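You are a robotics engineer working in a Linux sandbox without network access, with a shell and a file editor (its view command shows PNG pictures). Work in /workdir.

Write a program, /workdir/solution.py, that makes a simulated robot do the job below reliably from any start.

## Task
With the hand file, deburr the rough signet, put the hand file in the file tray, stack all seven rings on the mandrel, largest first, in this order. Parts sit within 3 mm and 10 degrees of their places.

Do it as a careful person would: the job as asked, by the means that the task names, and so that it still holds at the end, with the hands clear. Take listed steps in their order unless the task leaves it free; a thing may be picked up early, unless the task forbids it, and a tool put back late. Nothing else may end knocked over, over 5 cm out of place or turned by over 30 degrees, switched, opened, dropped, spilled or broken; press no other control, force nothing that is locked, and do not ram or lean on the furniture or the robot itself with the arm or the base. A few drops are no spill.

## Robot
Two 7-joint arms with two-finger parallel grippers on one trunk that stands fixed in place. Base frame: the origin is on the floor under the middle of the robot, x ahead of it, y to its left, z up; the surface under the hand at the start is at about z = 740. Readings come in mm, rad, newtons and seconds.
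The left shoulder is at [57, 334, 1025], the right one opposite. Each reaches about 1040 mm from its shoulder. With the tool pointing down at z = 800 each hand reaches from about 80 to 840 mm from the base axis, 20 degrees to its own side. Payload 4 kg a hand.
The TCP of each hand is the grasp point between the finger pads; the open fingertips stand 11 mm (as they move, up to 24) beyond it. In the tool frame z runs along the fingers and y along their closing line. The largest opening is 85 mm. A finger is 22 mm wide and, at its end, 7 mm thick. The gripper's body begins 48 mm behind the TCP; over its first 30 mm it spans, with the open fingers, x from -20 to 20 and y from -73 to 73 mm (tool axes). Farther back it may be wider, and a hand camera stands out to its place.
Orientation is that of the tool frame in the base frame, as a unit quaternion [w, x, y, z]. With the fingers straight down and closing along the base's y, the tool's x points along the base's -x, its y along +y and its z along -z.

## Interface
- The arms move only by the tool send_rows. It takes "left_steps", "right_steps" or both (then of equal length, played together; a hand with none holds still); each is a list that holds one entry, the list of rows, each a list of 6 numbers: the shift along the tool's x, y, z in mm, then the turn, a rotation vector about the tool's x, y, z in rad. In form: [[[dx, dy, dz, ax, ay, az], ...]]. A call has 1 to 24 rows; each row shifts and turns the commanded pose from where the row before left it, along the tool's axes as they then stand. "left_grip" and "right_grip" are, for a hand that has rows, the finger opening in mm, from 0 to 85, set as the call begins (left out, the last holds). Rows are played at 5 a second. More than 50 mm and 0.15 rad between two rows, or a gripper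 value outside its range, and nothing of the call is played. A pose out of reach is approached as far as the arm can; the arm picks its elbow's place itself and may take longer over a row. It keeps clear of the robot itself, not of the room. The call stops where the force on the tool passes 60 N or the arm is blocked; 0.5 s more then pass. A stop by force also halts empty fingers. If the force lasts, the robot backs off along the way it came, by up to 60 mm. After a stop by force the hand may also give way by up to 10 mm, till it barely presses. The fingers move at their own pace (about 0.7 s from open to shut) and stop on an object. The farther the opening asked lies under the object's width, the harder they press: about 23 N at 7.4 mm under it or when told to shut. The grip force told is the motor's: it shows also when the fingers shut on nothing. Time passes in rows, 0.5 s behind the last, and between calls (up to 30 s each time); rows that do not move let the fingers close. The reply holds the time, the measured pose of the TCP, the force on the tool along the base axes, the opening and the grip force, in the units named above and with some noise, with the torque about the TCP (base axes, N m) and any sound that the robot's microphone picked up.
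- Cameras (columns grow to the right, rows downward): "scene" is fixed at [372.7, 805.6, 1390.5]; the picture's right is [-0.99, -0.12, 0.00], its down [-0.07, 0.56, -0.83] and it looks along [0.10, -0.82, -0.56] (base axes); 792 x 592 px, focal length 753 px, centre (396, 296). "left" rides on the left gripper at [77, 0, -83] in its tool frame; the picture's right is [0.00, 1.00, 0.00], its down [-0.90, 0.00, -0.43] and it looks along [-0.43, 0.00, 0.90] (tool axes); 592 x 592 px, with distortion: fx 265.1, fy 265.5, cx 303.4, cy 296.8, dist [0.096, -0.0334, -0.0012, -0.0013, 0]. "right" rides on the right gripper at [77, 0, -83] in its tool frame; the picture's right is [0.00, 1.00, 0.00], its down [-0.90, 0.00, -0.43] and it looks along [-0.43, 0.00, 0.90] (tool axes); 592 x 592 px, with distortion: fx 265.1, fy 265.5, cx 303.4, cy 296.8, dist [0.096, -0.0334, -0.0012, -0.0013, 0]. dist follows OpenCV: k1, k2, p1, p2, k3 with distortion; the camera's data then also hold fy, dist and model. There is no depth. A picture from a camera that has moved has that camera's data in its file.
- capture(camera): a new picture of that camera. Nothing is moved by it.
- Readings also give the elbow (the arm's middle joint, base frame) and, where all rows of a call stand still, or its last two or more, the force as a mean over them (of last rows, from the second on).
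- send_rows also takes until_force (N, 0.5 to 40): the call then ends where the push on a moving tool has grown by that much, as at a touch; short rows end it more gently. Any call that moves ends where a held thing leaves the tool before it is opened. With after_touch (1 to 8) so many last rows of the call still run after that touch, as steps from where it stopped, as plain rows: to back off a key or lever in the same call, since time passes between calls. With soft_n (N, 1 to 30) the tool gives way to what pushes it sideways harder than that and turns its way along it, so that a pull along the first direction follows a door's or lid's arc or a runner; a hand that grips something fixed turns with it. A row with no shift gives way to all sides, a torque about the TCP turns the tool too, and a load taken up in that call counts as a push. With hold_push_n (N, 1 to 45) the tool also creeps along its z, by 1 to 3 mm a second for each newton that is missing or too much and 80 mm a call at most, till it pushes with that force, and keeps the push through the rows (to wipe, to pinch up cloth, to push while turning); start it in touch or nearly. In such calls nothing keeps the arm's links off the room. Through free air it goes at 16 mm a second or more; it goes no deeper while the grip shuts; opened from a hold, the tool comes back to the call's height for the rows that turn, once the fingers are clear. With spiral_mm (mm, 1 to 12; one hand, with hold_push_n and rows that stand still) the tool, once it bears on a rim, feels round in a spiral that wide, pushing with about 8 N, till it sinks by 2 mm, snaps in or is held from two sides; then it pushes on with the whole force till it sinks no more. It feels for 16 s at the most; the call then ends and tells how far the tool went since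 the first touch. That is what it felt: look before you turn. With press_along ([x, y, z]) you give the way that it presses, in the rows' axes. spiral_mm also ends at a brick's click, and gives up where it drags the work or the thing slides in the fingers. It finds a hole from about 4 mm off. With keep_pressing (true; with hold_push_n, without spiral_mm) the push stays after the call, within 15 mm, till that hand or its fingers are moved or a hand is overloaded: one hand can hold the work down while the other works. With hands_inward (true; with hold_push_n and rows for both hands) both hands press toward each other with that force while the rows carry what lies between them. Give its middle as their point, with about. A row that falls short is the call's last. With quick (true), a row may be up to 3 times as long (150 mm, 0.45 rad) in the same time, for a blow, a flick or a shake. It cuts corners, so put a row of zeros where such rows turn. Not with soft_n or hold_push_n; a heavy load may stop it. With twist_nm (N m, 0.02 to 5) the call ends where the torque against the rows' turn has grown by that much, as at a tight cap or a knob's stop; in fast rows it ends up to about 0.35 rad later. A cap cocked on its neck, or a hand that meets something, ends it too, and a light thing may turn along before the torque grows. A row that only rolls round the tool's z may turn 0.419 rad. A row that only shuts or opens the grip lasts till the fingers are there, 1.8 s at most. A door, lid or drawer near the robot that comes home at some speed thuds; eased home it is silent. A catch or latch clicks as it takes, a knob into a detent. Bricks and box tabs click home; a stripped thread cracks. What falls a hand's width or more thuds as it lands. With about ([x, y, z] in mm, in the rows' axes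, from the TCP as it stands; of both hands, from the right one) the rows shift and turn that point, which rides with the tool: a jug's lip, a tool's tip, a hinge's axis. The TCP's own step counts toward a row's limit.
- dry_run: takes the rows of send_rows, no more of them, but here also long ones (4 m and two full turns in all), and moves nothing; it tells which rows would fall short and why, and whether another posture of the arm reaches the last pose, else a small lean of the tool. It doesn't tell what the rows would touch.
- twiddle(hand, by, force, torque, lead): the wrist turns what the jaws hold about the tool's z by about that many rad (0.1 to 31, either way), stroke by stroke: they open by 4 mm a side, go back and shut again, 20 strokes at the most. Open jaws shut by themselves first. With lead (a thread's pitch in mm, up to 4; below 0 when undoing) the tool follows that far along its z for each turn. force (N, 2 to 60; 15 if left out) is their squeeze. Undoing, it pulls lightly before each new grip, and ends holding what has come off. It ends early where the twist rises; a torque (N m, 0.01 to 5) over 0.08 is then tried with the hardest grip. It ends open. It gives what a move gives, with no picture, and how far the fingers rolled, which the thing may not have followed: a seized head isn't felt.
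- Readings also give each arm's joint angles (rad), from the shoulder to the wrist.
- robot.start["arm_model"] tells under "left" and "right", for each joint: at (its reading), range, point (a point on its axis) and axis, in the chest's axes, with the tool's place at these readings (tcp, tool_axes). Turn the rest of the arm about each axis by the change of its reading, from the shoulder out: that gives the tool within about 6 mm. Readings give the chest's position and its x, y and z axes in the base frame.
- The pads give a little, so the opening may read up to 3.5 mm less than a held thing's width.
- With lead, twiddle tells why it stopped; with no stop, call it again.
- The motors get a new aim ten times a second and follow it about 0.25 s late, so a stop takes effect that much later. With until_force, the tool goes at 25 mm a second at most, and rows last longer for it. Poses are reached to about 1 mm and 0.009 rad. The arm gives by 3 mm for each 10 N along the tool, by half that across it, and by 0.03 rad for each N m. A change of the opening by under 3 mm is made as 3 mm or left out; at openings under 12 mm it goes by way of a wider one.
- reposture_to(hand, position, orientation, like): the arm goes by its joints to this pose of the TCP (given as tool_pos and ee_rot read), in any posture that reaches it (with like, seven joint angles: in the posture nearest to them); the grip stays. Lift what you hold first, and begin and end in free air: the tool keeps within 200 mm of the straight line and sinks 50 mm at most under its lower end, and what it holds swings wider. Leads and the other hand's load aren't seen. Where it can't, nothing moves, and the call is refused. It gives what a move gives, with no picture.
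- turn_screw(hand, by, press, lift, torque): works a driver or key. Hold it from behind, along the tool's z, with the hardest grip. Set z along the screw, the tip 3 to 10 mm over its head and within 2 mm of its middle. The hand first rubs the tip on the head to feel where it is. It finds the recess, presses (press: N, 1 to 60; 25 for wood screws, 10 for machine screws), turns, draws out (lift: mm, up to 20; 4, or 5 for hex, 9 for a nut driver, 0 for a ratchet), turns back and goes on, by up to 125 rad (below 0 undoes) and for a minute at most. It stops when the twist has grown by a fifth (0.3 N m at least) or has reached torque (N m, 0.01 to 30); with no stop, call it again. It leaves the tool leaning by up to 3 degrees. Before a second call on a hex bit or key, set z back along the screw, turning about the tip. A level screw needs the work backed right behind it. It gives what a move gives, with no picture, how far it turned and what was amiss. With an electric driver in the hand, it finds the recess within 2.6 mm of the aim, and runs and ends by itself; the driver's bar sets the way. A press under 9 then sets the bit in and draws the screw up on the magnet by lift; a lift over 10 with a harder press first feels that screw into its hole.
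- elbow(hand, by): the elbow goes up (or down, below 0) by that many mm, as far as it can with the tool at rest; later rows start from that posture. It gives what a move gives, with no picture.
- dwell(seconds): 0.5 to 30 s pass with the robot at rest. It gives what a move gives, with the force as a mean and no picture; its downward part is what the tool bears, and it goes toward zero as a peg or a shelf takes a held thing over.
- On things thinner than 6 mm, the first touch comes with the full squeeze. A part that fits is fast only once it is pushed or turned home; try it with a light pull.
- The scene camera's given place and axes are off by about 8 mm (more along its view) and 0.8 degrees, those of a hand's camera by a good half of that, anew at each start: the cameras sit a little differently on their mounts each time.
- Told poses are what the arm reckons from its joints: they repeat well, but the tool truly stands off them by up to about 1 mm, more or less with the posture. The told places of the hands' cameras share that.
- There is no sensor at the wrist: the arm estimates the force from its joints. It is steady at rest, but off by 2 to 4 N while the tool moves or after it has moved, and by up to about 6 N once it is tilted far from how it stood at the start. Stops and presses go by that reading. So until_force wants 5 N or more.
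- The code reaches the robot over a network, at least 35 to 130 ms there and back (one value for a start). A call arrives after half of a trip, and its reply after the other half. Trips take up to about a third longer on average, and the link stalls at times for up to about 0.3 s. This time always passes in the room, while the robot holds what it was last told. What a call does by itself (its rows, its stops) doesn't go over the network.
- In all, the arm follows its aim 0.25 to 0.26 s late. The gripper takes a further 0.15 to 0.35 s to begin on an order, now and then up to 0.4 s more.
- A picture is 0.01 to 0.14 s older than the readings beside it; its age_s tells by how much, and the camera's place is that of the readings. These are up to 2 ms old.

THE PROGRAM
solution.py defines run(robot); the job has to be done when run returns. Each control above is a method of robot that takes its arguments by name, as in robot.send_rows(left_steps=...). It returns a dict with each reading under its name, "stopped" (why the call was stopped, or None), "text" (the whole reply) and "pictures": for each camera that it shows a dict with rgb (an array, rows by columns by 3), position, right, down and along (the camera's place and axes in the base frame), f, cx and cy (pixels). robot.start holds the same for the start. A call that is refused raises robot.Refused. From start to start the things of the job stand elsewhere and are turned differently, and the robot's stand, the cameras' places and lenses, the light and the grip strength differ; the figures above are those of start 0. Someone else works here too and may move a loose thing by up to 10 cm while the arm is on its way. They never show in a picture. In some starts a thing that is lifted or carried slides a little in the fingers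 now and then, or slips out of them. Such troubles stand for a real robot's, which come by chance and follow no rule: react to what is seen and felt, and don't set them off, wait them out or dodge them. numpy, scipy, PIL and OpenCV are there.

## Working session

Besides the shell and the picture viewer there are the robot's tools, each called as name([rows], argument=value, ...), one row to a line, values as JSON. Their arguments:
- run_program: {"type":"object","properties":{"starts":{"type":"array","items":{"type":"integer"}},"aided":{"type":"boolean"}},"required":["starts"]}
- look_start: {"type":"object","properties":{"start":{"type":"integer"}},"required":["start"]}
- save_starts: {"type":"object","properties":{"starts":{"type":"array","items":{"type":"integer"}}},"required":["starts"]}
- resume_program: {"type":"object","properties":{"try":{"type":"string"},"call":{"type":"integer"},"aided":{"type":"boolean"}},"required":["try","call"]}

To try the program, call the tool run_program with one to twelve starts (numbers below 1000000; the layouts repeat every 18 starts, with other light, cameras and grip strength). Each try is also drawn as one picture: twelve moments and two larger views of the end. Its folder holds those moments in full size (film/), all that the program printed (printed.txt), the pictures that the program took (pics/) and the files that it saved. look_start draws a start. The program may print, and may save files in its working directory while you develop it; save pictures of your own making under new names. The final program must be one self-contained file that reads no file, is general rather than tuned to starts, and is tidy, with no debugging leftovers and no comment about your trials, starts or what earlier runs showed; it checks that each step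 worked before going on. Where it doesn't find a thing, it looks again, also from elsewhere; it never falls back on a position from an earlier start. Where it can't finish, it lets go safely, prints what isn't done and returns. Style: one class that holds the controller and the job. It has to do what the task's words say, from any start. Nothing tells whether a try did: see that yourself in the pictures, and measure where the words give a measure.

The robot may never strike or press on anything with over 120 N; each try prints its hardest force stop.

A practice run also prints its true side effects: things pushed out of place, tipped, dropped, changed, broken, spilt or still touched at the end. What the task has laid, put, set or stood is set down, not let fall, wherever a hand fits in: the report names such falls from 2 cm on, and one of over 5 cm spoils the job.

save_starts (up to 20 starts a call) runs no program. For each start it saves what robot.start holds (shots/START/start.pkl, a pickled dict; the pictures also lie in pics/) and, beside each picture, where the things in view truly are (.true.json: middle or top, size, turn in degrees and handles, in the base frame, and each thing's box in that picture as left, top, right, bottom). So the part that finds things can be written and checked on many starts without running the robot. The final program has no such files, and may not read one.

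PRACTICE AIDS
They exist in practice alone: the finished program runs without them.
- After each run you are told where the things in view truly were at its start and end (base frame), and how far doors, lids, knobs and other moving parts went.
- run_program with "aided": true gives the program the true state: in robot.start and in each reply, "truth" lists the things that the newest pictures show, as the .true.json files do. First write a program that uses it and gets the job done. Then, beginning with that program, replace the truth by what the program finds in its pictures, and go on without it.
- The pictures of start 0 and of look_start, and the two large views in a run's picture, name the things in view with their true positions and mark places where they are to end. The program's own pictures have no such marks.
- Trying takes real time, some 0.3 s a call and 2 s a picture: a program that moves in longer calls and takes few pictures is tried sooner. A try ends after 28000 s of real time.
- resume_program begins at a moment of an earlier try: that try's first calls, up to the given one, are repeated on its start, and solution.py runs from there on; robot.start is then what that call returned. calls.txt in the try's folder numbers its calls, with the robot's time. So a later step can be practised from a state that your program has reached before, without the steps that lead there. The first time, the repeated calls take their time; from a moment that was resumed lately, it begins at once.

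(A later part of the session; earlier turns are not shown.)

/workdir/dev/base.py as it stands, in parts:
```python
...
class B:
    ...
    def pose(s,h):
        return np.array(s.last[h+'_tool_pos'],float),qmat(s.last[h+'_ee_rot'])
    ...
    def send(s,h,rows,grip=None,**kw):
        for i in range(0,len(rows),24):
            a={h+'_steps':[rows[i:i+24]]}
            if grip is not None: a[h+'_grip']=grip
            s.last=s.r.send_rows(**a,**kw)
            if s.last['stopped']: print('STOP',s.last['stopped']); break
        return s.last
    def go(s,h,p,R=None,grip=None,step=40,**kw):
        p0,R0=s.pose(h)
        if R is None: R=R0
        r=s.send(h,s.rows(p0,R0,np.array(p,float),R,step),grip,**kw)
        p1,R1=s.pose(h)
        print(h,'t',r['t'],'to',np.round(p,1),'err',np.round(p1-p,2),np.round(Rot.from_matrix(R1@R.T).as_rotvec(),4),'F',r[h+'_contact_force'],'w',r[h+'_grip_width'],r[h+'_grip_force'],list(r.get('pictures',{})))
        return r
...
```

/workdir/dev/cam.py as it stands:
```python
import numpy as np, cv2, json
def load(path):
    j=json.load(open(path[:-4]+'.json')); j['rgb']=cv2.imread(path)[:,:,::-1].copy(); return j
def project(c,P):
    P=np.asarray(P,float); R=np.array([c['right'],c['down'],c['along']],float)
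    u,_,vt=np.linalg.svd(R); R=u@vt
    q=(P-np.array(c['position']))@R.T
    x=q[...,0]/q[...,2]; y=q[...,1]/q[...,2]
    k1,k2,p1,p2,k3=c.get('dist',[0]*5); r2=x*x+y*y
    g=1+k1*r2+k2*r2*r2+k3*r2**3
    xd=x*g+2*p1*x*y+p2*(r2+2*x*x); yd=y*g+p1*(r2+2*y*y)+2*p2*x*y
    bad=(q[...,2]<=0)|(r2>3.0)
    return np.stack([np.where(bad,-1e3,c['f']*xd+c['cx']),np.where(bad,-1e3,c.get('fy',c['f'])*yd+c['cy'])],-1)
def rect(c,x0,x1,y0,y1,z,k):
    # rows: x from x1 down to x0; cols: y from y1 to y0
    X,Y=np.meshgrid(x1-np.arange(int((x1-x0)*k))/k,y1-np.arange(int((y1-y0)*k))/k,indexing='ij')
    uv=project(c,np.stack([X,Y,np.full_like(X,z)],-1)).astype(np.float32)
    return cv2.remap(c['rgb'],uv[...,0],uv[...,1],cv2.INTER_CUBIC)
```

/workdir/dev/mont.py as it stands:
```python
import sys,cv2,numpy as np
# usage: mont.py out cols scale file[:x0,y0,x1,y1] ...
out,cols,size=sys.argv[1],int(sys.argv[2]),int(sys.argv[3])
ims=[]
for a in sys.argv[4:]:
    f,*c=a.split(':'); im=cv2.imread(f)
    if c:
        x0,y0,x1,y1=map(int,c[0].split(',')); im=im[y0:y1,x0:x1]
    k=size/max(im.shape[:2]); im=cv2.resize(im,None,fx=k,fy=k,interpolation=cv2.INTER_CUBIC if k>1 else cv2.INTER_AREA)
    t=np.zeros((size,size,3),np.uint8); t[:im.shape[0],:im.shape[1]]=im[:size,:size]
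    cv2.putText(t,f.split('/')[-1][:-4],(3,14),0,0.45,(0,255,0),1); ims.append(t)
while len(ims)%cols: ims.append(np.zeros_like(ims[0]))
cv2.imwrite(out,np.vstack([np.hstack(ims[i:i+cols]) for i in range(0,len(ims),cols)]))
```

run_program(starts=[12], aided=true)

```text
start 12: the program ran to its end; ended at 51 s after 45 calls; force stops 0; side effects: batch ring is still touched; hand file is still touched; picture: runs/017_start12/film.png
truly, at the start (base frame, mm): hand file middle [634.0, -178.0, 748.0], turned -16.0 degrees; rough signet middle [531.0, 115.0, 745.0], turned -36.0 degrees; file tray top [384.0, -21.0, 744.0], turned -71.0 degrees; filigree ring middle [533.0, -74.0, 745.0], turned -14.0 degrees; filigree ring middle [625.0, 72.0, 745.0], turned 169.0 degrees; filigree ring middle [615.0, -101.0, 745.0], turned 37.0 degrees; plain band middle [481.0, -201.0, 745.0], turned -11.0 degrees; filigree ring middle [386.0, 140.0, 745.0], turned 150.0 degrees; filigree ring middle [587.0, 161.0, 745.0], turned 59.0 degrees; file tray middle [384.0, -21.0, 747.0], turned -71.0 degrees; casket lid middle [525.0, -425.0, 756.0], turned -2.0 degrees; brooch case middle [470.0, 265.0, 754.0], turned -84.0 degrees
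truly, at the end (base frame, mm): hand file middle [476.0, -91.0, 772.0], turned 90.0 degrees; rough signet middle [474.0, -45.0, 759.0], turned 90.0 degrees; file tray top [384.0, -21.0, 744.0], turned -71.0 degrees; filigree ring middle [533.0, -74.0, 745.0], turned -14.0 degrees; filigree ring middle [625.0, 72.0, 745.0], turned 169.0 degrees; filigree ring middle [615.0, -101.0, 745.0], turned 37.0 degrees; plain band middle [481.0, -201.0, 745.0], turned -11.0 degrees; filigree ring middle [386.0, 140.0, 745.0], turned 150.0 degrees; file tray middle [384.0, -21.0, 747.0], turned -71.0 degrees; brooch case middle [470.0, 265.0, 754.0], turned -84.0 degrees; casket lid middle [525.0, -425.0, 756.0], turned -2.0 degrees; tin middle [570.0, 265.0, 752.0], turned -90.0 degrees; teal box lid flap middle [510.0, 339.0, 741.0], turned to 0.0 degrees (shut 90.0, open 0.0); leaflet middle [862.0, 6.0, 873.0], turned -91.0 degrees; velvet liner middle [520.0, -538.0, 754.0], turned 1.0 degrees
truly, parts that move: teal box lid flap turns from 90 (shut) to 0 (open) degrees: 0 at the start, 0 to 0 on the way, 0 at the end; teal box lid turns from 90 (shut) to 0 (open) degrees: 0 at the start, 0 to 0 on the way, 0 at the end; teal box left lid wing turns from 90 (shut) to 0 (open) degrees: 0 at the start, 0 to 0 on the way, 0 at the end
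170 [531.0, 115.0, 745.0]
60 [531.0, 115.0, 745.0]
20 [531.0, 115.0, 745.0]
20 [531.0, 115.0, 745.0]
[-0.2, 0.3, 0.0]
STOP stopped in row 8 (left hand): the force on the tool changed by as much as was asked; the commanded pose now lies on the row's line, as far along as the tool got
[477.1, -45.2, 779.5] [-0.7, 0.0, 1.7]
[477.1, -45.2, 779.5] [-0.2, -0.1, 1.3]
{'name': 'rough signet', 'centre': [476.0, -45.0, 759.0], 'size': [24.0, 23.0, 11.0], 'yaw': 91.0, 'tilt': 0, 'foot_top_z': [754.0, 765.0]}
[475.7, -27.3, 777.8] [0.3, 0.2, 2.5] 23.3
{'name': 'rough signet', 'centre': [474.0, -45.0, 759.0], 'size': [24.0, 23.0, 11.0], 'yaw': 90.0, 'tilt': 0, 'foot_top_z': [754.0, 765.0]}
200 [634.0, -178.0, 748.0]
60 [634.0, -178.0, 748.0]
20 [634.0, -178.0, 748.0]
20 [634.0, -178.0, 748.0]
[600.4, -168.6, 767.4] [-1.3, 0.5, -0.4] 17.3
[{'name': 'hand file', 'centre': [476.0, -91.0, 772.0], 'size': [203.0, 17.0, 17.0], 'yaw': 90.0, 'tilt': 0, 'foot_top_z': [764.0, 781.0]}, {'name': 'rough signet', 'centre': [474.0, -45.0, 759.0], 'size': [24.0, 23.0, 11.0], 'yaw': 90.0, 'tilt': 1, 'foot_top_z': [754.0, 765.0]}] [476.1, -125.9, 791.0]
```

```bash
cd /workdir; cat > dev/e15.py <<'E'
def run(robot):
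    b=B(robot); b.send('right',Z)
    p,R=b.pose('right')
    p=p+[-2,4,-4]
    b.go('right',p,R,step=5); robot.capture(camera='right')
    def info(tag):
        r=robot.capture(camera='right')
        print(tag,b.last['t'],b.last['right_tool_pos'],b.last['right_contact_force'],b.last['left_contact_force'],[(t['centre'],t['tilt'],t['foot_top_z']) for t in r['truth'] if t['name'] in ('hand file','rough signet')])
    def look():
        b.go('right',p+[0,-10,8],R); b.go('right',p+[0,-100,8],R); robot.capture(camera='left'); robot.capture(camera='right')
        b.go('right',p+[0,-10,8],R);  b.go('right',p+[0,0,3],R); b.go('right',p,R)
    look()
    for k in range(10):
        rows=[]
        for i in range(24):
            v=np.array([0,15*(1,-1,-1,1)[i%4],-1.0/24]); rows.append([*map(float,R.T@v),0,0,0])
        b.send('right',rows); p[2]-=1.0
        info(k)
        if k%2==1: look()
E
cat dev/base.py dev/e15.py > solution.py
```

```text
(no output)
```

resume_program(try="runs/017_start12", call=45, aided=true)

```text
start 12: the program ran to its end; ended at 139 s after 65 calls; force stops 0; side effects: batch ring is still touched; hand file is still touched; picture: runs/018_start12/film.png
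truly, at the start (base frame, mm): hand file middle [634.0, -178.0, 748.0], turned -16.0 degrees; rough signet middle [531.0, 115.0, 745.0], turned -36.0 degrees; file tray top [384.0, -21.0, 744.0], turned -71.0 degrees; filigree ring middle [533.0, -74.0, 745.0], turned -14.0 degrees; filigree ring middle [625.0, 72.0, 745.0], turned 169.0 degrees; filigree ring middle [615.0, -101.0, 745.0], turned 37.0 degrees; plain band middle [481.0, -201.0, 745.0], turned -11.0 degrees; filigree ring middle [386.0, 140.0, 745.0], turned 150.0 degrees; filigree ring middle [587.0, 161.0, 745.0], turned 59.0 degrees; file tray middle [384.0, -21.0, 747.0], turned -71.0 degrees; casket lid middle [525.0, -425.0, 756.0], turned -2.0 degrees; brooch case middle [470.0, 265.0, 754.0], turned -84.0 degrees
truly, at the end (base frame, mm): hand file middle [473.0, -87.0, 763.0], turned 90.0 degrees; rough signet middle [474.0, -45.0, 759.0], turned 90.0 degrees; file tray top [383.0, -21.0, 744.0], turned -72.0 degrees; filigree ring middle [533.0, -74.0, 745.0], turned -14.0 degrees; filigree ring middle [625.0, 72.0, 745.0], turned 169.0 degrees; filigree ring middle [615.0, -101.0, 745.0], turned 37.0 degrees; plain band middle [494.0, -239.0, 745.0], turned 40.0 degrees; filigree ring middle [386.0, 140.0, 745.0], turned 150.0 degrees; file tray middle [383.0, -21.0, 747.0], turned -72.0 degrees; brooch case middle [470.0, 265.0, 754.0], turned -84.0 degrees; tin middle [570.0, 265.0, 752.0], turned -90.0 degrees; casket lid middle [525.0, -425.0, 756.0], turned -2.0 degrees; teal box lid flap middle [510.0, 339.0, 741.0], turned to 0.0 degrees (shut 90.0, open 0.0); leaflet middle [862.0, 6.0, 873.0], turned -91.0 degrees; velvet liner middle [520.0, -538.0, 754.0], turned 1.0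 degrees
truly, parts that move: teal box lid flap turns from 90 (shut) to 0 (open) degrees: 0 at the start, 0 to 0 on the way, 0 at the end; teal box lid turns from 90 (shut) to 0 (open) degrees: 0 at the start, 0 to 0 on the way, 0 at the end; teal box left lid wing turns from 90 (shut) to 0 (open) degrees: 0 at the start, 0 to 0 on the way, 0 at the end
0 63.3 [474.3, -120.8, 786.3] [0.3, -1.3, -2.5] [0.4, 0.8, 2.8] [([474.0, -86.0, 767.0], 0, [759.0, 776.0]), ([474.0, -45.0, 759.0], 1, [754.0, 765.0])]
1 69.4 [474.5, -119.3, 784.2] [-1.1, -1.0, -2.0] [0.5, -0.1, 2.0] [([474.0, -84.0, 766.0], 1, [756.0, 775.0]), ([474.0, -45.0, 759.0], 1, [754.0, 765.0])]
2 79.7 [473.8, -121.2, 785.2] [-1.0, -2.6, -2.5] [0.3, 0.4, 2.1] [([474.0, -86.0, 767.0], 1, [756.0, 777.0]), ([474.0, -45.0, 759.0], 1, [754.0, 765.0])]
3 85.1 [473.8, -121.5, 783.5] [0.1, -1.4, -1.0] [0.4, 0.7, 2.5] [([474.0, -86.0, 765.0], 2, [754.0, 777.0]), ([474.0, -46.0, 759.0], 1, [754.0, 765.0])]
4 95.8 [473.0, -121.2, 781.8] [0.5, -2.8, -1.1] [0.5, 0.6, 2.1] [([474.0, -87.0, 765.0], 4, [750.0, 780.0]), ([474.0, -46.0, 759.0], 1, [754.0, 765.0])]
5 101.2 [473.5, -120.8, 780.4] [0.3, -2.0, -2.3] [0.3, 0.4, 2.3] [([474.0, -86.0, 764.0], 5, [747.0, 781.0]), ([474.0, -45.0, 759.0], 1, [754.0, 765.0])]
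6 111.2 [473.8, -121.8, 780.8] [-0.7, -0.9, -1.2] [0.5, 0.6, 2.4] [([474.0, -87.0, 764.0], 5, [748.0, 781.0]), ([474.0, -46.0, 759.0], 1, [754.0, 765.0])]
7 116.6 [473.7, -121.8, 779.6] [1.0, -1.5, -2.2] [0.2, 0.3, 2.1] [([474.0, -87.0, 764.0], 6, [745.0, 783.0]), ([474.0, -46.0, 759.0], 1, [754.0, 765.0])]
8 126.6 [475.4, -121.4, 778.3] [1.2, -0.3, -1.8] [0.4, 0.7, 2.3] [([475.0, -87.0, 763.0], 8, [742.0, 785.0]), ([474.0, -46.0, 759.0], 1, [754.0, 765.0])]
9 132.0 [475.1, -120.4, 777.5] [-0.4, -1.7, -2.8] [0.5, 0.5, 2.4] [([475.0, -86.0, 763.0], 9, [739.0, 787.0]), ([474.0, -46.0, 759.0], 1, [754.0, 765.0])]
```

```bash
cd /workdir; P=runs/018_start12/pics; ls $P | grep png | tr '\n' ' '; L=($P/*_left.png); R=($P/*_right.png); python dev/mont.py /tmp/m.png 3 500 ${L[1]} ${R[0]} ${R[1]} ${R[2]} ${R[-2]} ${R[-1]}
```

```text
054_scene.png 057_right.png 060_left.png 061_right.png 068_right.png 071_right.png 074_left.png 075_right.png 081_right.png 084_right.png 087_left.png 088_right.png 095_right.png 098_right.png 101_left.png 102_right.png 108_right.png 110_right.png 114_left.png 115_right.png 121_right.png 123_right.png 127_left.png 128_right.png 
```

View /tmp/m.png

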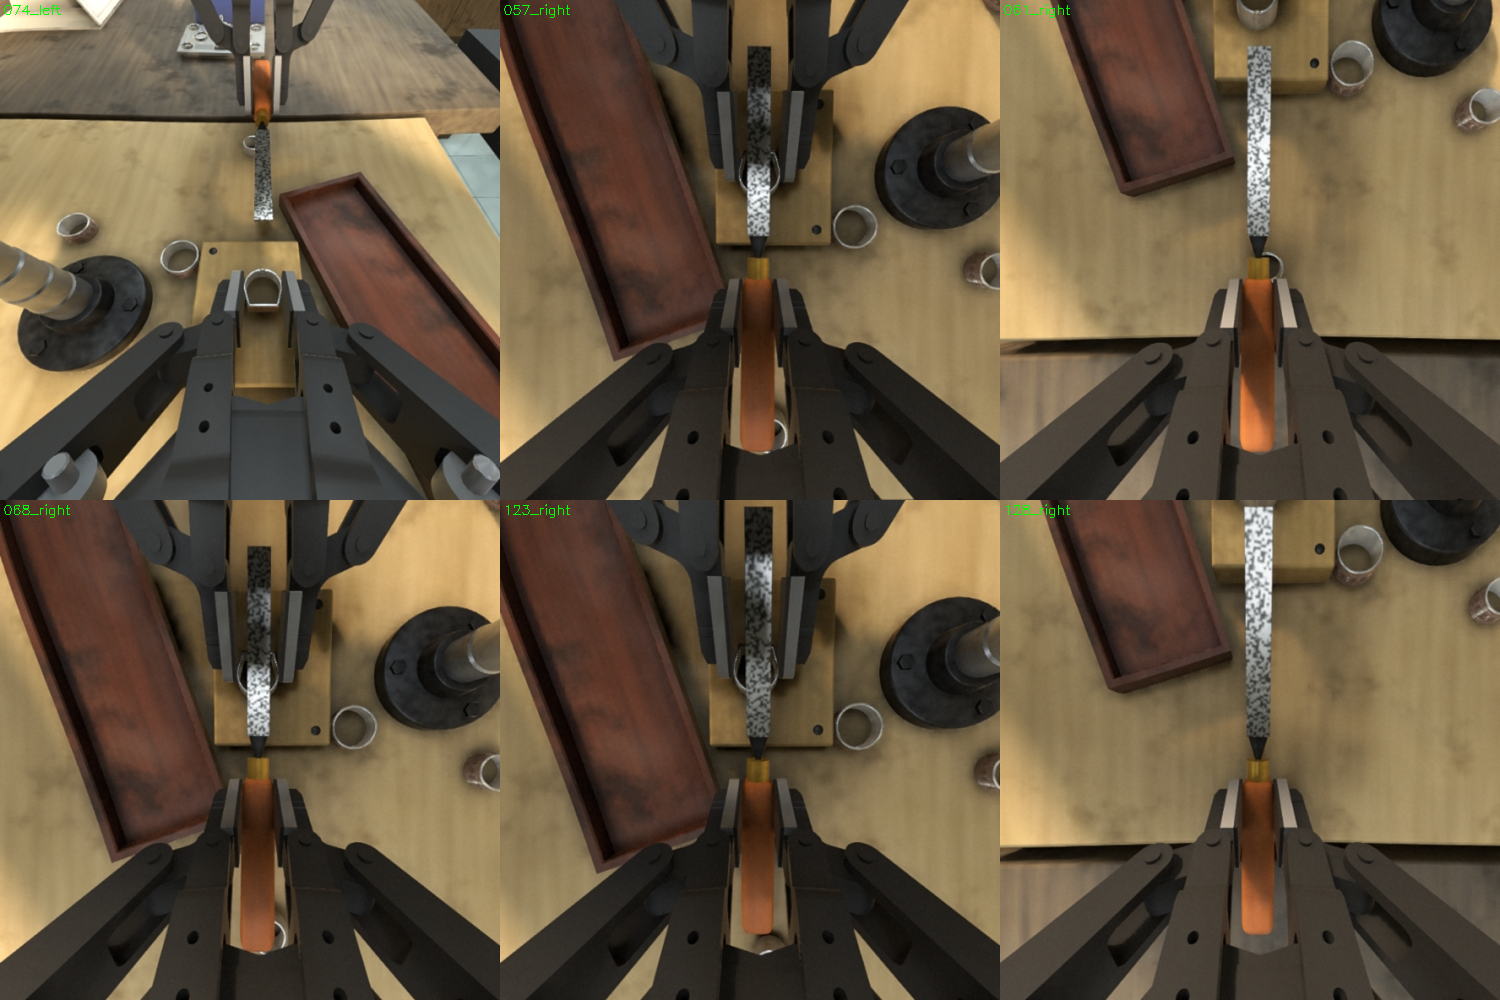

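```bash
cd /workdir; P=runs/018_start12/pics; A=""; for f in $P/*_left.png; do A="$A $f:280,305,340,365"; done; python dev/mont.py /tmp/m.png 3 480 $A
```

```text
(no output)
```

View /tmp/m.png

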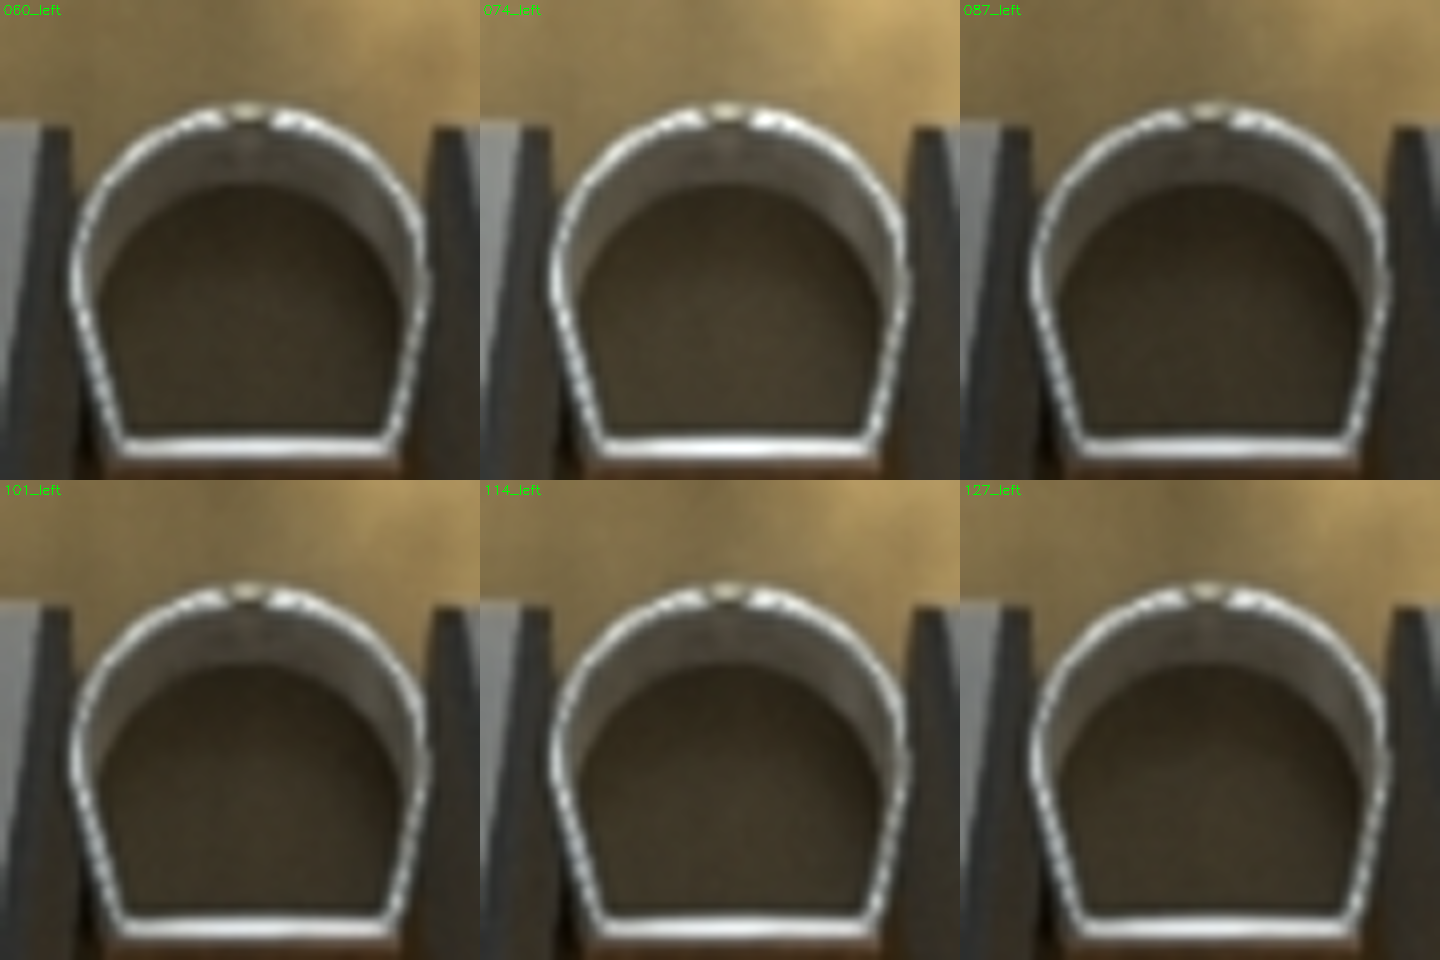

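```bash
cd /workdir; tail -3 runs/018_start12/calls.txt; cat > dev/e16.py <<'E'
def run(robot):
    b=B(robot); b.send('right',Z)
    p,R=b.pose('right')
    p=np.array([475,-120,777.5])
    def info(tag):
        r=robot.capture(camera='right')
        print(tag,b.last['t'],b.last['right_tool_pos'],b.last['right_contact_force'],b.last['left_contact_force'],[(t['centre'],t['tilt'],t['foot_top_z']) for t in r['truth'] if t['name'] in ('hand file','rough signet')])
    def look():
        b.go('right',p+[0,-10,14],R); b.go('right',p+[0,-100,14],R); robot.capture(camera='left')
        b.go('right',p+[0,-10,14],R);  b.go('right',p+[0,0,3],R)
    e=np.array([0,np.cos(np.radians(8.5)),np.sin(np.radians(8.5))])
    for push in (2,4,6,9,12,12):
        rows=[[*map(float,R.T@(15*(1,-1,-1,1)[i%4]*e)),0,0,0] for i in range(24)]
        b.go('right',p,R); b.send('right',Z*2); info('before')
        b.send('right',Z*6,hold_push_n=push,press_along=[float(v) for v in R.T@[0,0,-1]]); info('pressed')
        for k in range(2):
            b.send('right',rows,hold_push_n=push,press_along=[float(v) for v in R.T@[0,0,-1]]); info(push)
        look()
E
cat dev/base.py dev/e16.py > solution.py
```

```text
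108 136.1 s send_rows
109 137.0 s send_rows
110 138.7 s send_rows
```

resume_program(try="runs/018_start12", call=110, aided=true)

```text
start 12: the program ran to its end; ended at 250 s after 85 calls; force stops 0; side effects: batch ring is still touched; hand file is still touched; picture: runs/019_start12/film.png
truly, at the start (base frame, mm): hand file middle [634.0, -178.0, 748.0], turned -16.0 degrees; rough signet middle [531.0, 115.0, 745.0], turned -36.0 degrees; file tray top [384.0, -21.0, 744.0], turned -71.0 degrees; filigree ring middle [533.0, -74.0, 745.0], turned -14.0 degrees; filigree ring middle [625.0, 72.0, 745.0], turned 169.0 degrees; filigree ring middle [615.0, -101.0, 745.0], turned 37.0 degrees; plain band middle [481.0, -201.0, 745.0], turned -11.0 degrees; filigree ring middle [386.0, 140.0, 745.0], turned 150.0 degrees; filigree ring middle [587.0, 161.0, 745.0], turned 59.0 degrees; file tray middle [384.0, -21.0, 747.0], turned -71.0 degrees; casket lid middle [525.0, -425.0, 756.0], turned -2.0 degrees; brooch case middle [470.0, 265.0, 754.0], turned -84.0 degrees
truly, at the end (base frame, mm): hand file middle [475.0, -88.0, 776.0], turned 90.0 degrees; rough signet middle [474.0, -45.0, 759.0], turned 90.0 degrees; file tray top [382.0, -23.0, 744.0], turned -73.0 degrees; filigree ring middle [533.0, -74.0, 745.0], turned -14.0 degrees; filigree ring middle [625.0, 72.0, 745.0], turned 169.0 degrees; filigree ring middle [615.0, -101.0, 745.0], turned 37.0 degrees; plain band middle [494.0, -239.0, 745.0], turned 40.0 degrees; filigree ring middle [386.0, 140.0, 745.0], turned 150.0 degrees; file tray middle [382.0, -23.0, 747.0], turned -73.0 degrees; brooch case middle [470.0, 265.0, 754.0], turned -84.0 degrees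; tin middle [570.0, 265.0, 752.0], turned -90.0 degrees; casket lid middle [525.0, -425.0, 756.0], turned -2.0 degrees; teal box lid flap middle [510.0, 339.0, 741.0], turned to 0.0 degrees (shut 90.0, open 0.0); leaflet middle [862.0, 6.0, 873.0], turned -91.0 degrees; velvet liner middle [520.0, -538.0, 754.0], turned 1.0 degrees
truly, parts that move: teal box lid flap turns from 90 (shut) to 0 (open) degrees: 0 at the start, 0 to 0 on the way, 0 at the end
-4.3, 6.5] [0.2, 0.3, 2.5] [([475.0, -88.0, 762.0], 8, [740.0, 785.0]), ([474.0, -46.0, 759.0], 1, [754.0, 765.0])]
6 190.9 [474.2, -120.3, 766.4] [-1.2, -3.2, 5.6] [0.3, -0.4, 1.9] [([475.0, -88.0, 762.0], 8, [740.0, 785.0]), ([474.0, -46.0, 759.0], 1, [754.0, 765.0])]
before 196.5 [476.1, -120.0, 778.4] [0.1, -1.6, -1.4] [0.3, -0.2, 2.3] [([476.0, -88.0, 774.0], 8, [751.0, 798.0]), ([474.0, -45.0, 759.0], 1, [754.0, 765.0])]
pressed 198.3 [476.4, -120.4, 766.6] [-1.3, -3.2, 8.1] [0.5, -0.2, 2.1] [([476.0, -88.0, 763.0], 8, [739.0, 786.0]), ([474.0, -45.0, 759.0], 1, [754.0, 765.0])]
9 203.7 [475.9, -120.4, 766.6] [-0.1, -4.3, 7.8] [0.4, -0.6, 1.8] [([476.0, -88.0, 762.0], 8, [740.0, 785.0]), ([474.0, -46.0, 759.0], 1, [754.0, 765.0])]
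9 209.1 [476.4, -120.1, 766.6] [0.3, -3.9, 8.0] [0.3, 0.2, 1.7] [([477.0, -88.0, 763.0], 8, [740.0, 785.0]), ([474.0, -46.0, 759.0], 1, [754.0, 765.0])]
before 215.0 [475.4, -120.1, 777.5] [1.1, -1.3, -1.2] [0.1, -0.2, 1.9] [([475.0, -88.0, 774.0], 8, [751.0, 796.0]), ([474.0, -46.0, 759.0], 0, [754.0, 765.0])]
pressed 216.8 [474.3, -119.4, 766.4] [-2.4, -3.6, 12.4] [0.3, -0.1, 1.7] [([474.0, -87.0, 763.0], 8, [740.0, 785.0]), ([474.0, -45.0, 759.0], 1, [754.0, 765.0])]
12 222.2 [476.3, -121.8, 766.3] [0.8, -7.1, 10.2] [0.0, 0.0, 1.2] [([476.0, -90.0, 763.0], 8, [740.0, 785.0]), ([474.0, -46.0, 759.0], 1, [754.0, 765.0])]
12 227.6 [476.5, -122.0, 766.3] [-0.2, -7.8, 11.5] [-0.2, 0.2, 1.1] [([477.0, -90.0, 763.0], 8, [740.0, 785.0]), ([474.0, -46.0, 759.0], 0, [754.0, 765.0])]
right t 228.4 to [ 475.  -130.   791.5] err [-1.9  0.9 -4.6] [ 0.0031  0.0003 -0.0014] F [0.2, -0.8, -1.7] w 17.3 [-0.333, 0.874, -0.766, 1.937, 0.337, 0.415, 1.068]
before 233.2 [474.3, -120.6, 777.7] [0.3, -1.7, -0.2] [-0.2, 0.4, 1.5] [([474.0, -88.0, 774.0], 9, [751.0, 798.0]), ([474.0, -45.0, 759.0], 0, [754.0, 765.0])]
pressed 235.0 [474.5, -120.8, 766.5] [-0.4, -2.8, 11.5] [0.0, 0.1, 0.9] [([475.0, -89.0, 763.0], 9, [739.0, 787.0]), ([474.0, -45.0, 759.0], 0, [754.0, 765.0])]
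12 240.4 [476.3, -122.4, 766.6] [-0.4, -5.6, 9.7] [0.1, -0.1, 0.9] [([477.0, -90.0, 763.0], 8, [740.0, 785.0]), ([474.0, -46.0, 759.0], 0, [754.0, 765.0])]
12 245.8 [476.2, -122.0, 766.6] [-0.2, -7.1, 10.6] [0.0, -0.6, 0.8] [([476.0, -90.0, 763.0], 8, [740.0, 785.0]), ([474.0, -46.0, 759.0], 0, [754.0, 765.0])]
right t 246.6 to [ 475.  -130.   791.5] err [-2.   1.6 -5.1] [ 0.0014 -0.0048  0.0019] F [1.1, -1.9, -1.7] w 17.3 [-0.335, 0.878, -0.775, 1.941, 0.365, 0.412, 1.045]
```

```bash
cd /workdir; head -14 runs/019_start12/printed.txt | cut -c1-200; P=runs/019_start12/pics; A=""; for f in $P/*_left.png; do A="$A $f:280,305,340,365"; done; python dev/mont.py /tmp/m.png 4 360 $A
```

```text
before 141.1 [474.9, -120.1, 777.0] [0.4, -1.7, -1.6] [0.6, 0.6, 2.7] [([475.0, -86.0, 763.0], 9, [739.0, 786.0]), ([474.0, -45.0, 759.0], 1, [754.0, 765.0])]
pressed 142.9 [475.2, -119.9, 776.2] [-0.2, -1.4, 1.9] [0.8, 0.3, 2.7] [([475.0, -86.0, 762.0], 8, [739.0, 784.0]), ([474.0, -45.0, 759.0], 1, [754.0, 765.0])]
2 148.3 [474.8, -119.9, 774.6] [0.2, -1.6, -0.1] [0.7, 0.1, 2.6] [([475.0, -86.0, 762.0], 8, [739.0, 784.0]), ([474.0, -45.0, 759.0], 1, [754.0, 765.0])]
2 153.7 [475.1, -120.0, 772.3] [-0.7, -1.7, -0.7] [0.8, 0.3, 3.1] [([475.0, -86.0, 762.0], 8, [739.0, 784.0]), ([474.0, -45.0, 759.0], 1, [754.0, 765.0])]
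before 160.2 [474.4, -119.9, 777.3] [1.1, -0.8, -2.7] [0.6, 0.0, 3.2] [([475.0, -86.0, 767.0], 8, [744.0, 789.0]), ([474.0, -45.0, 759.0], 1, [754.0, 765.0])]
pressed 162.0 [474.6, -119.8, 772.3] [-0.1, -0.6, 4.9] [0.7, 0.2, 2.9] [([475.0, -86.0, 762.0], 8, [739.0, 784.0]), ([474.0, -45.0, 759.0], 1, [754.0, 765.0])]
4 167.4 [474.2, -119.8, 768.7] [0.6, -2.6, 2.2] [0.4, 0.5, 3.0] [([475.0, -87.0, 761.0], 8, [739.0, 784.0]), ([474.0, -45.0, 759.0], 1, [754.0, 765.0])]
4 172.8 [473.9, -119.7, 766.5] [-0.1, -3.6, 1.8] [0.4, 0.4, 3.2] [([474.0, -87.0, 762.0], 8, [739.0, 784.0]), ([474.0, -45.0, 759.0], 1, [754.0, 765.0])]
before 178.3 [474.3, -120.0, 778.0] [-1.1, -2.1, -0.6] [0.7, -0.2, 3.3] [([475.0, -88.0, 773.0], 8, [751.0, 796.0]), ([474.0, -45.0, 759.0], 1, [754.0, 765.0])]
pressed 180.1 [474.7, -119.8, 766.4] [-1.6, -1.2, 8.1] [0.5, -0.2, 3.3] [([475.0, -87.0, 762.0], 8, [739.0, 784.0]), ([474.0, -45.0, 759.0], 1, [754.0, 765.0])]
6 185.5 [474.7, -120.1, 766.4] [1.0, -4.3, 6.5] [0.2, 0.3, 2.5] [([475.0, -88.0, 762.0], 8, [740.0, 785.0]), ([474.0, -46.0, 759.0], 1, [754.0, 765.0])]
6 190.9 [474.2, -120.3, 766.4] [-1.2, -3.2, 5.6] [0.3, -0.4, 1.9] [([475.0, -88.0, 762.0], 8, [740.0, 785.0]), ([474.0, -46.0, 759.0], 1, [754.0, 765.0])]
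before 196.5 [476.1, -120.0, 778.4] [0.1, -1.6, -1.4] [0.3, -0.2, 2.3] [([476.0, -88.0, 774.0], 8, [751.0, 798.0]), ([474.0, -45.0, 759.0], 1, [754.0, 765.0])]
pressed 198.3 [476.4, -120.4, 766.6] [-1.3, -3.2, 8.1] [0.5, -0.2, 2.1] [([476.0, -88.0, 763.0], 8, [739.0, 786.0]), ([474.0, -45.0, 759.0], 1, [754.0, 765.0])]
```

View /tmp/m.png

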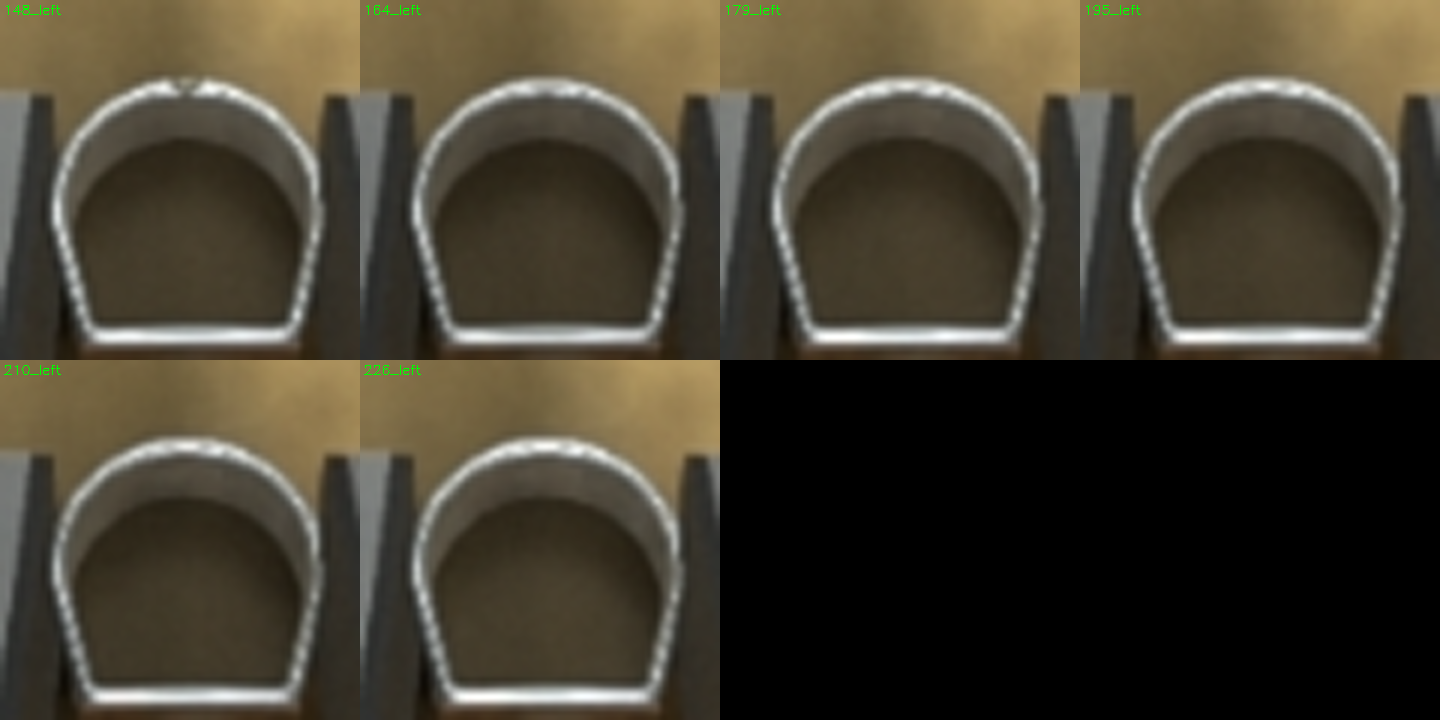

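```bash
cd /workdir; cat > /tmp/r.py <<'E'
import sys; sys.path.insert(0,'dev')
from cam import *
ims=[]
k=0.62
for s in range(18):
    a=[]
    for h in ('left','right','scene'):
        c=load(f'shots/{s}/pics/000_{h}.png'); a.append(rect(c,310,800,-400,400,748,k).astype(float))
    im=np.median(a,0).astype(np.uint8).copy()
    T={}
    for h in ('left','right','scene'):
        for t in json.load(open(f'shots/{s}/pics/000_{h}.true.json'))['things']:
            if 'centre' in t: T[(t['name'],tuple(t['centre']))]=t
    px=lambda p:(int((400-p[1])*k),int((800-p[0])*k))
    for t in T.values():
        if 'ring' in t['name'] or 'band' in t['name'] or 'signet' in t['name']:
            cv2.circle(im,px(t['centre']),int(t['size'][0]/2*k)+1,(255,0,0) if 'signet' in t['name'] else (0,0,255),2)
        if t['name']=='hand file':
            d=np.array([np.cos(np.radians(t['yaw'])),np.sin(np.radians(t['yaw']))]); c0=np.array(t['centre'][:2])
            cv2.line(im,px(c0-101*d),px(c0-14*d),(255,80,0),5); cv2.line(im,px(c0),px(c0+101*d),(0,0,0),3)
    cv2.putText(im,str(s),(5,20),0,0.7,(0,255,0),2); ims.append(im)
cv2.imwrite('/tmp/m.png',np.vstack([np.hstack(ims[i:i+3]) for i in range(0,9,3)])[:,:,::-1])
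cv2.imwrite('/tmp/m2.png',np.vstack([np.hstack(ims[i:i+3]) for i in range(9,18,3)])[:,:,::-1])
E
python /tmp/r.py
```

```text
(no output)
```

View /tmp/m.png

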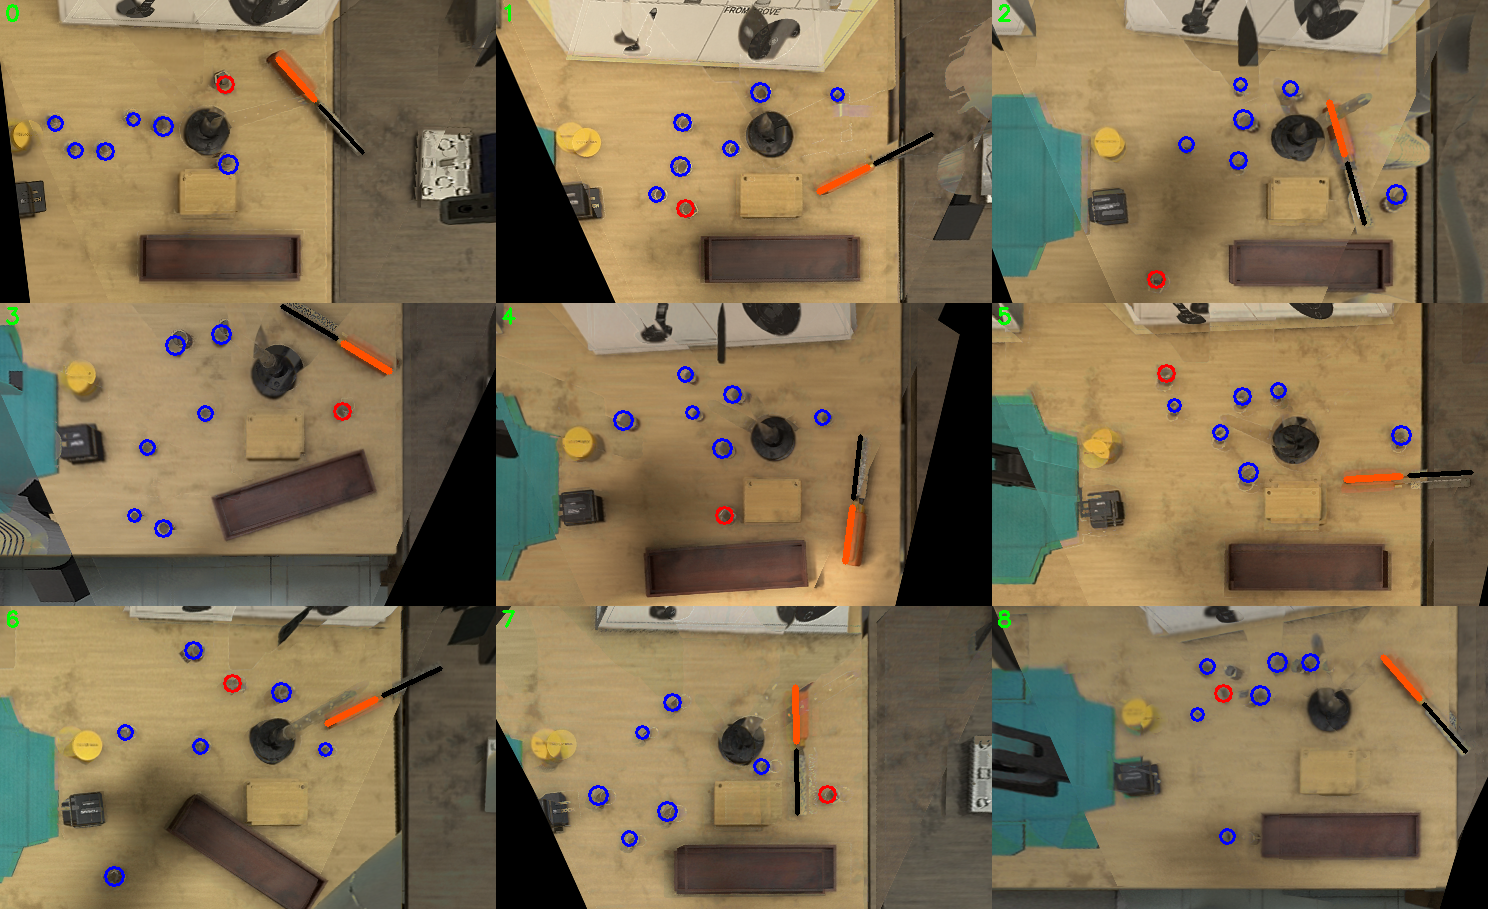

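View /tmp/m2.png

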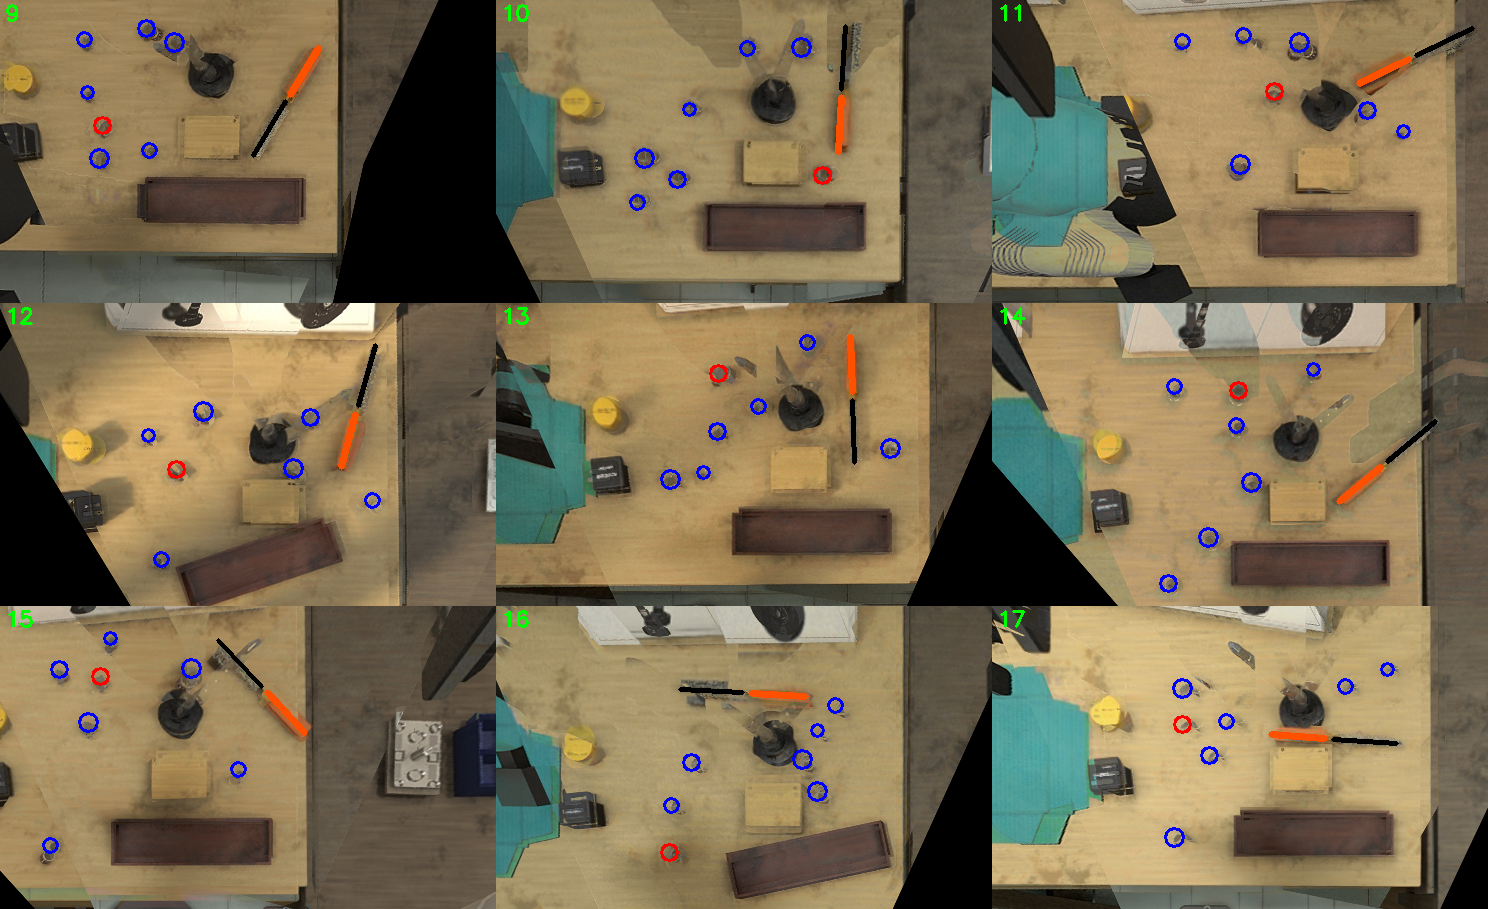

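```bash
cd /workdir; P=runs/004_start1/pics; ls $P | grep png | tr '\n' ' '; for f in $P/02[6-9]_left.json $P/03*_left.json; do echo $f; cut -c1-150 $f; echo; done; python dev/mont.py /tmp/m.png 3 500 $P/02[6-9]_left.png $P/03*_left.png
```

```text
000_left.png 000_right.png 000_scene.png 007_right.png 008_left.png 010_right.png 014_right.png 015_left.png 018_right.png 019_left.png 026_left.png 029_left.png 032_left.png 036_left.png 044_right.png 050_right.png runs/004_start1/pics/026_left.json
{"position": [499.6, 7.5, 913.4], "right": [0.5661, 0.8244, 0.001], "down": [0.4063, -0.2801, 0.8698], "along": [0.7173, -0.4919, -0.4935], "f": 265.1

runs/004_start1/pics/029_left.json
{"position": [483.4, 19.0, 873.7], "right": [0.5662, 0.8243, 0.0005], "down": [0.407, -0.28, 0.8695], "along": [0.7168, -0.4921, -0.4941], "f": 265.1,

runs/004_start1/pics/032_left.json
{"position": [482.7, 19.5, 833.3], "right": [0.5664, 0.8242, 0.0004], "down": [0.4064, -0.2798, 0.8697], "along": [0.717, -0.4924, -0.4935], "f": 265.

runs/004_start1/pics/036_left.json
{"position": [482.4, 18.8, 803.4], "right": [0.5592, 0.829, -0.007], "down": [0.4157, -0.2731, 0.8675], "along": [0.7173, -0.488, -0.4973], "f": 265.1
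```

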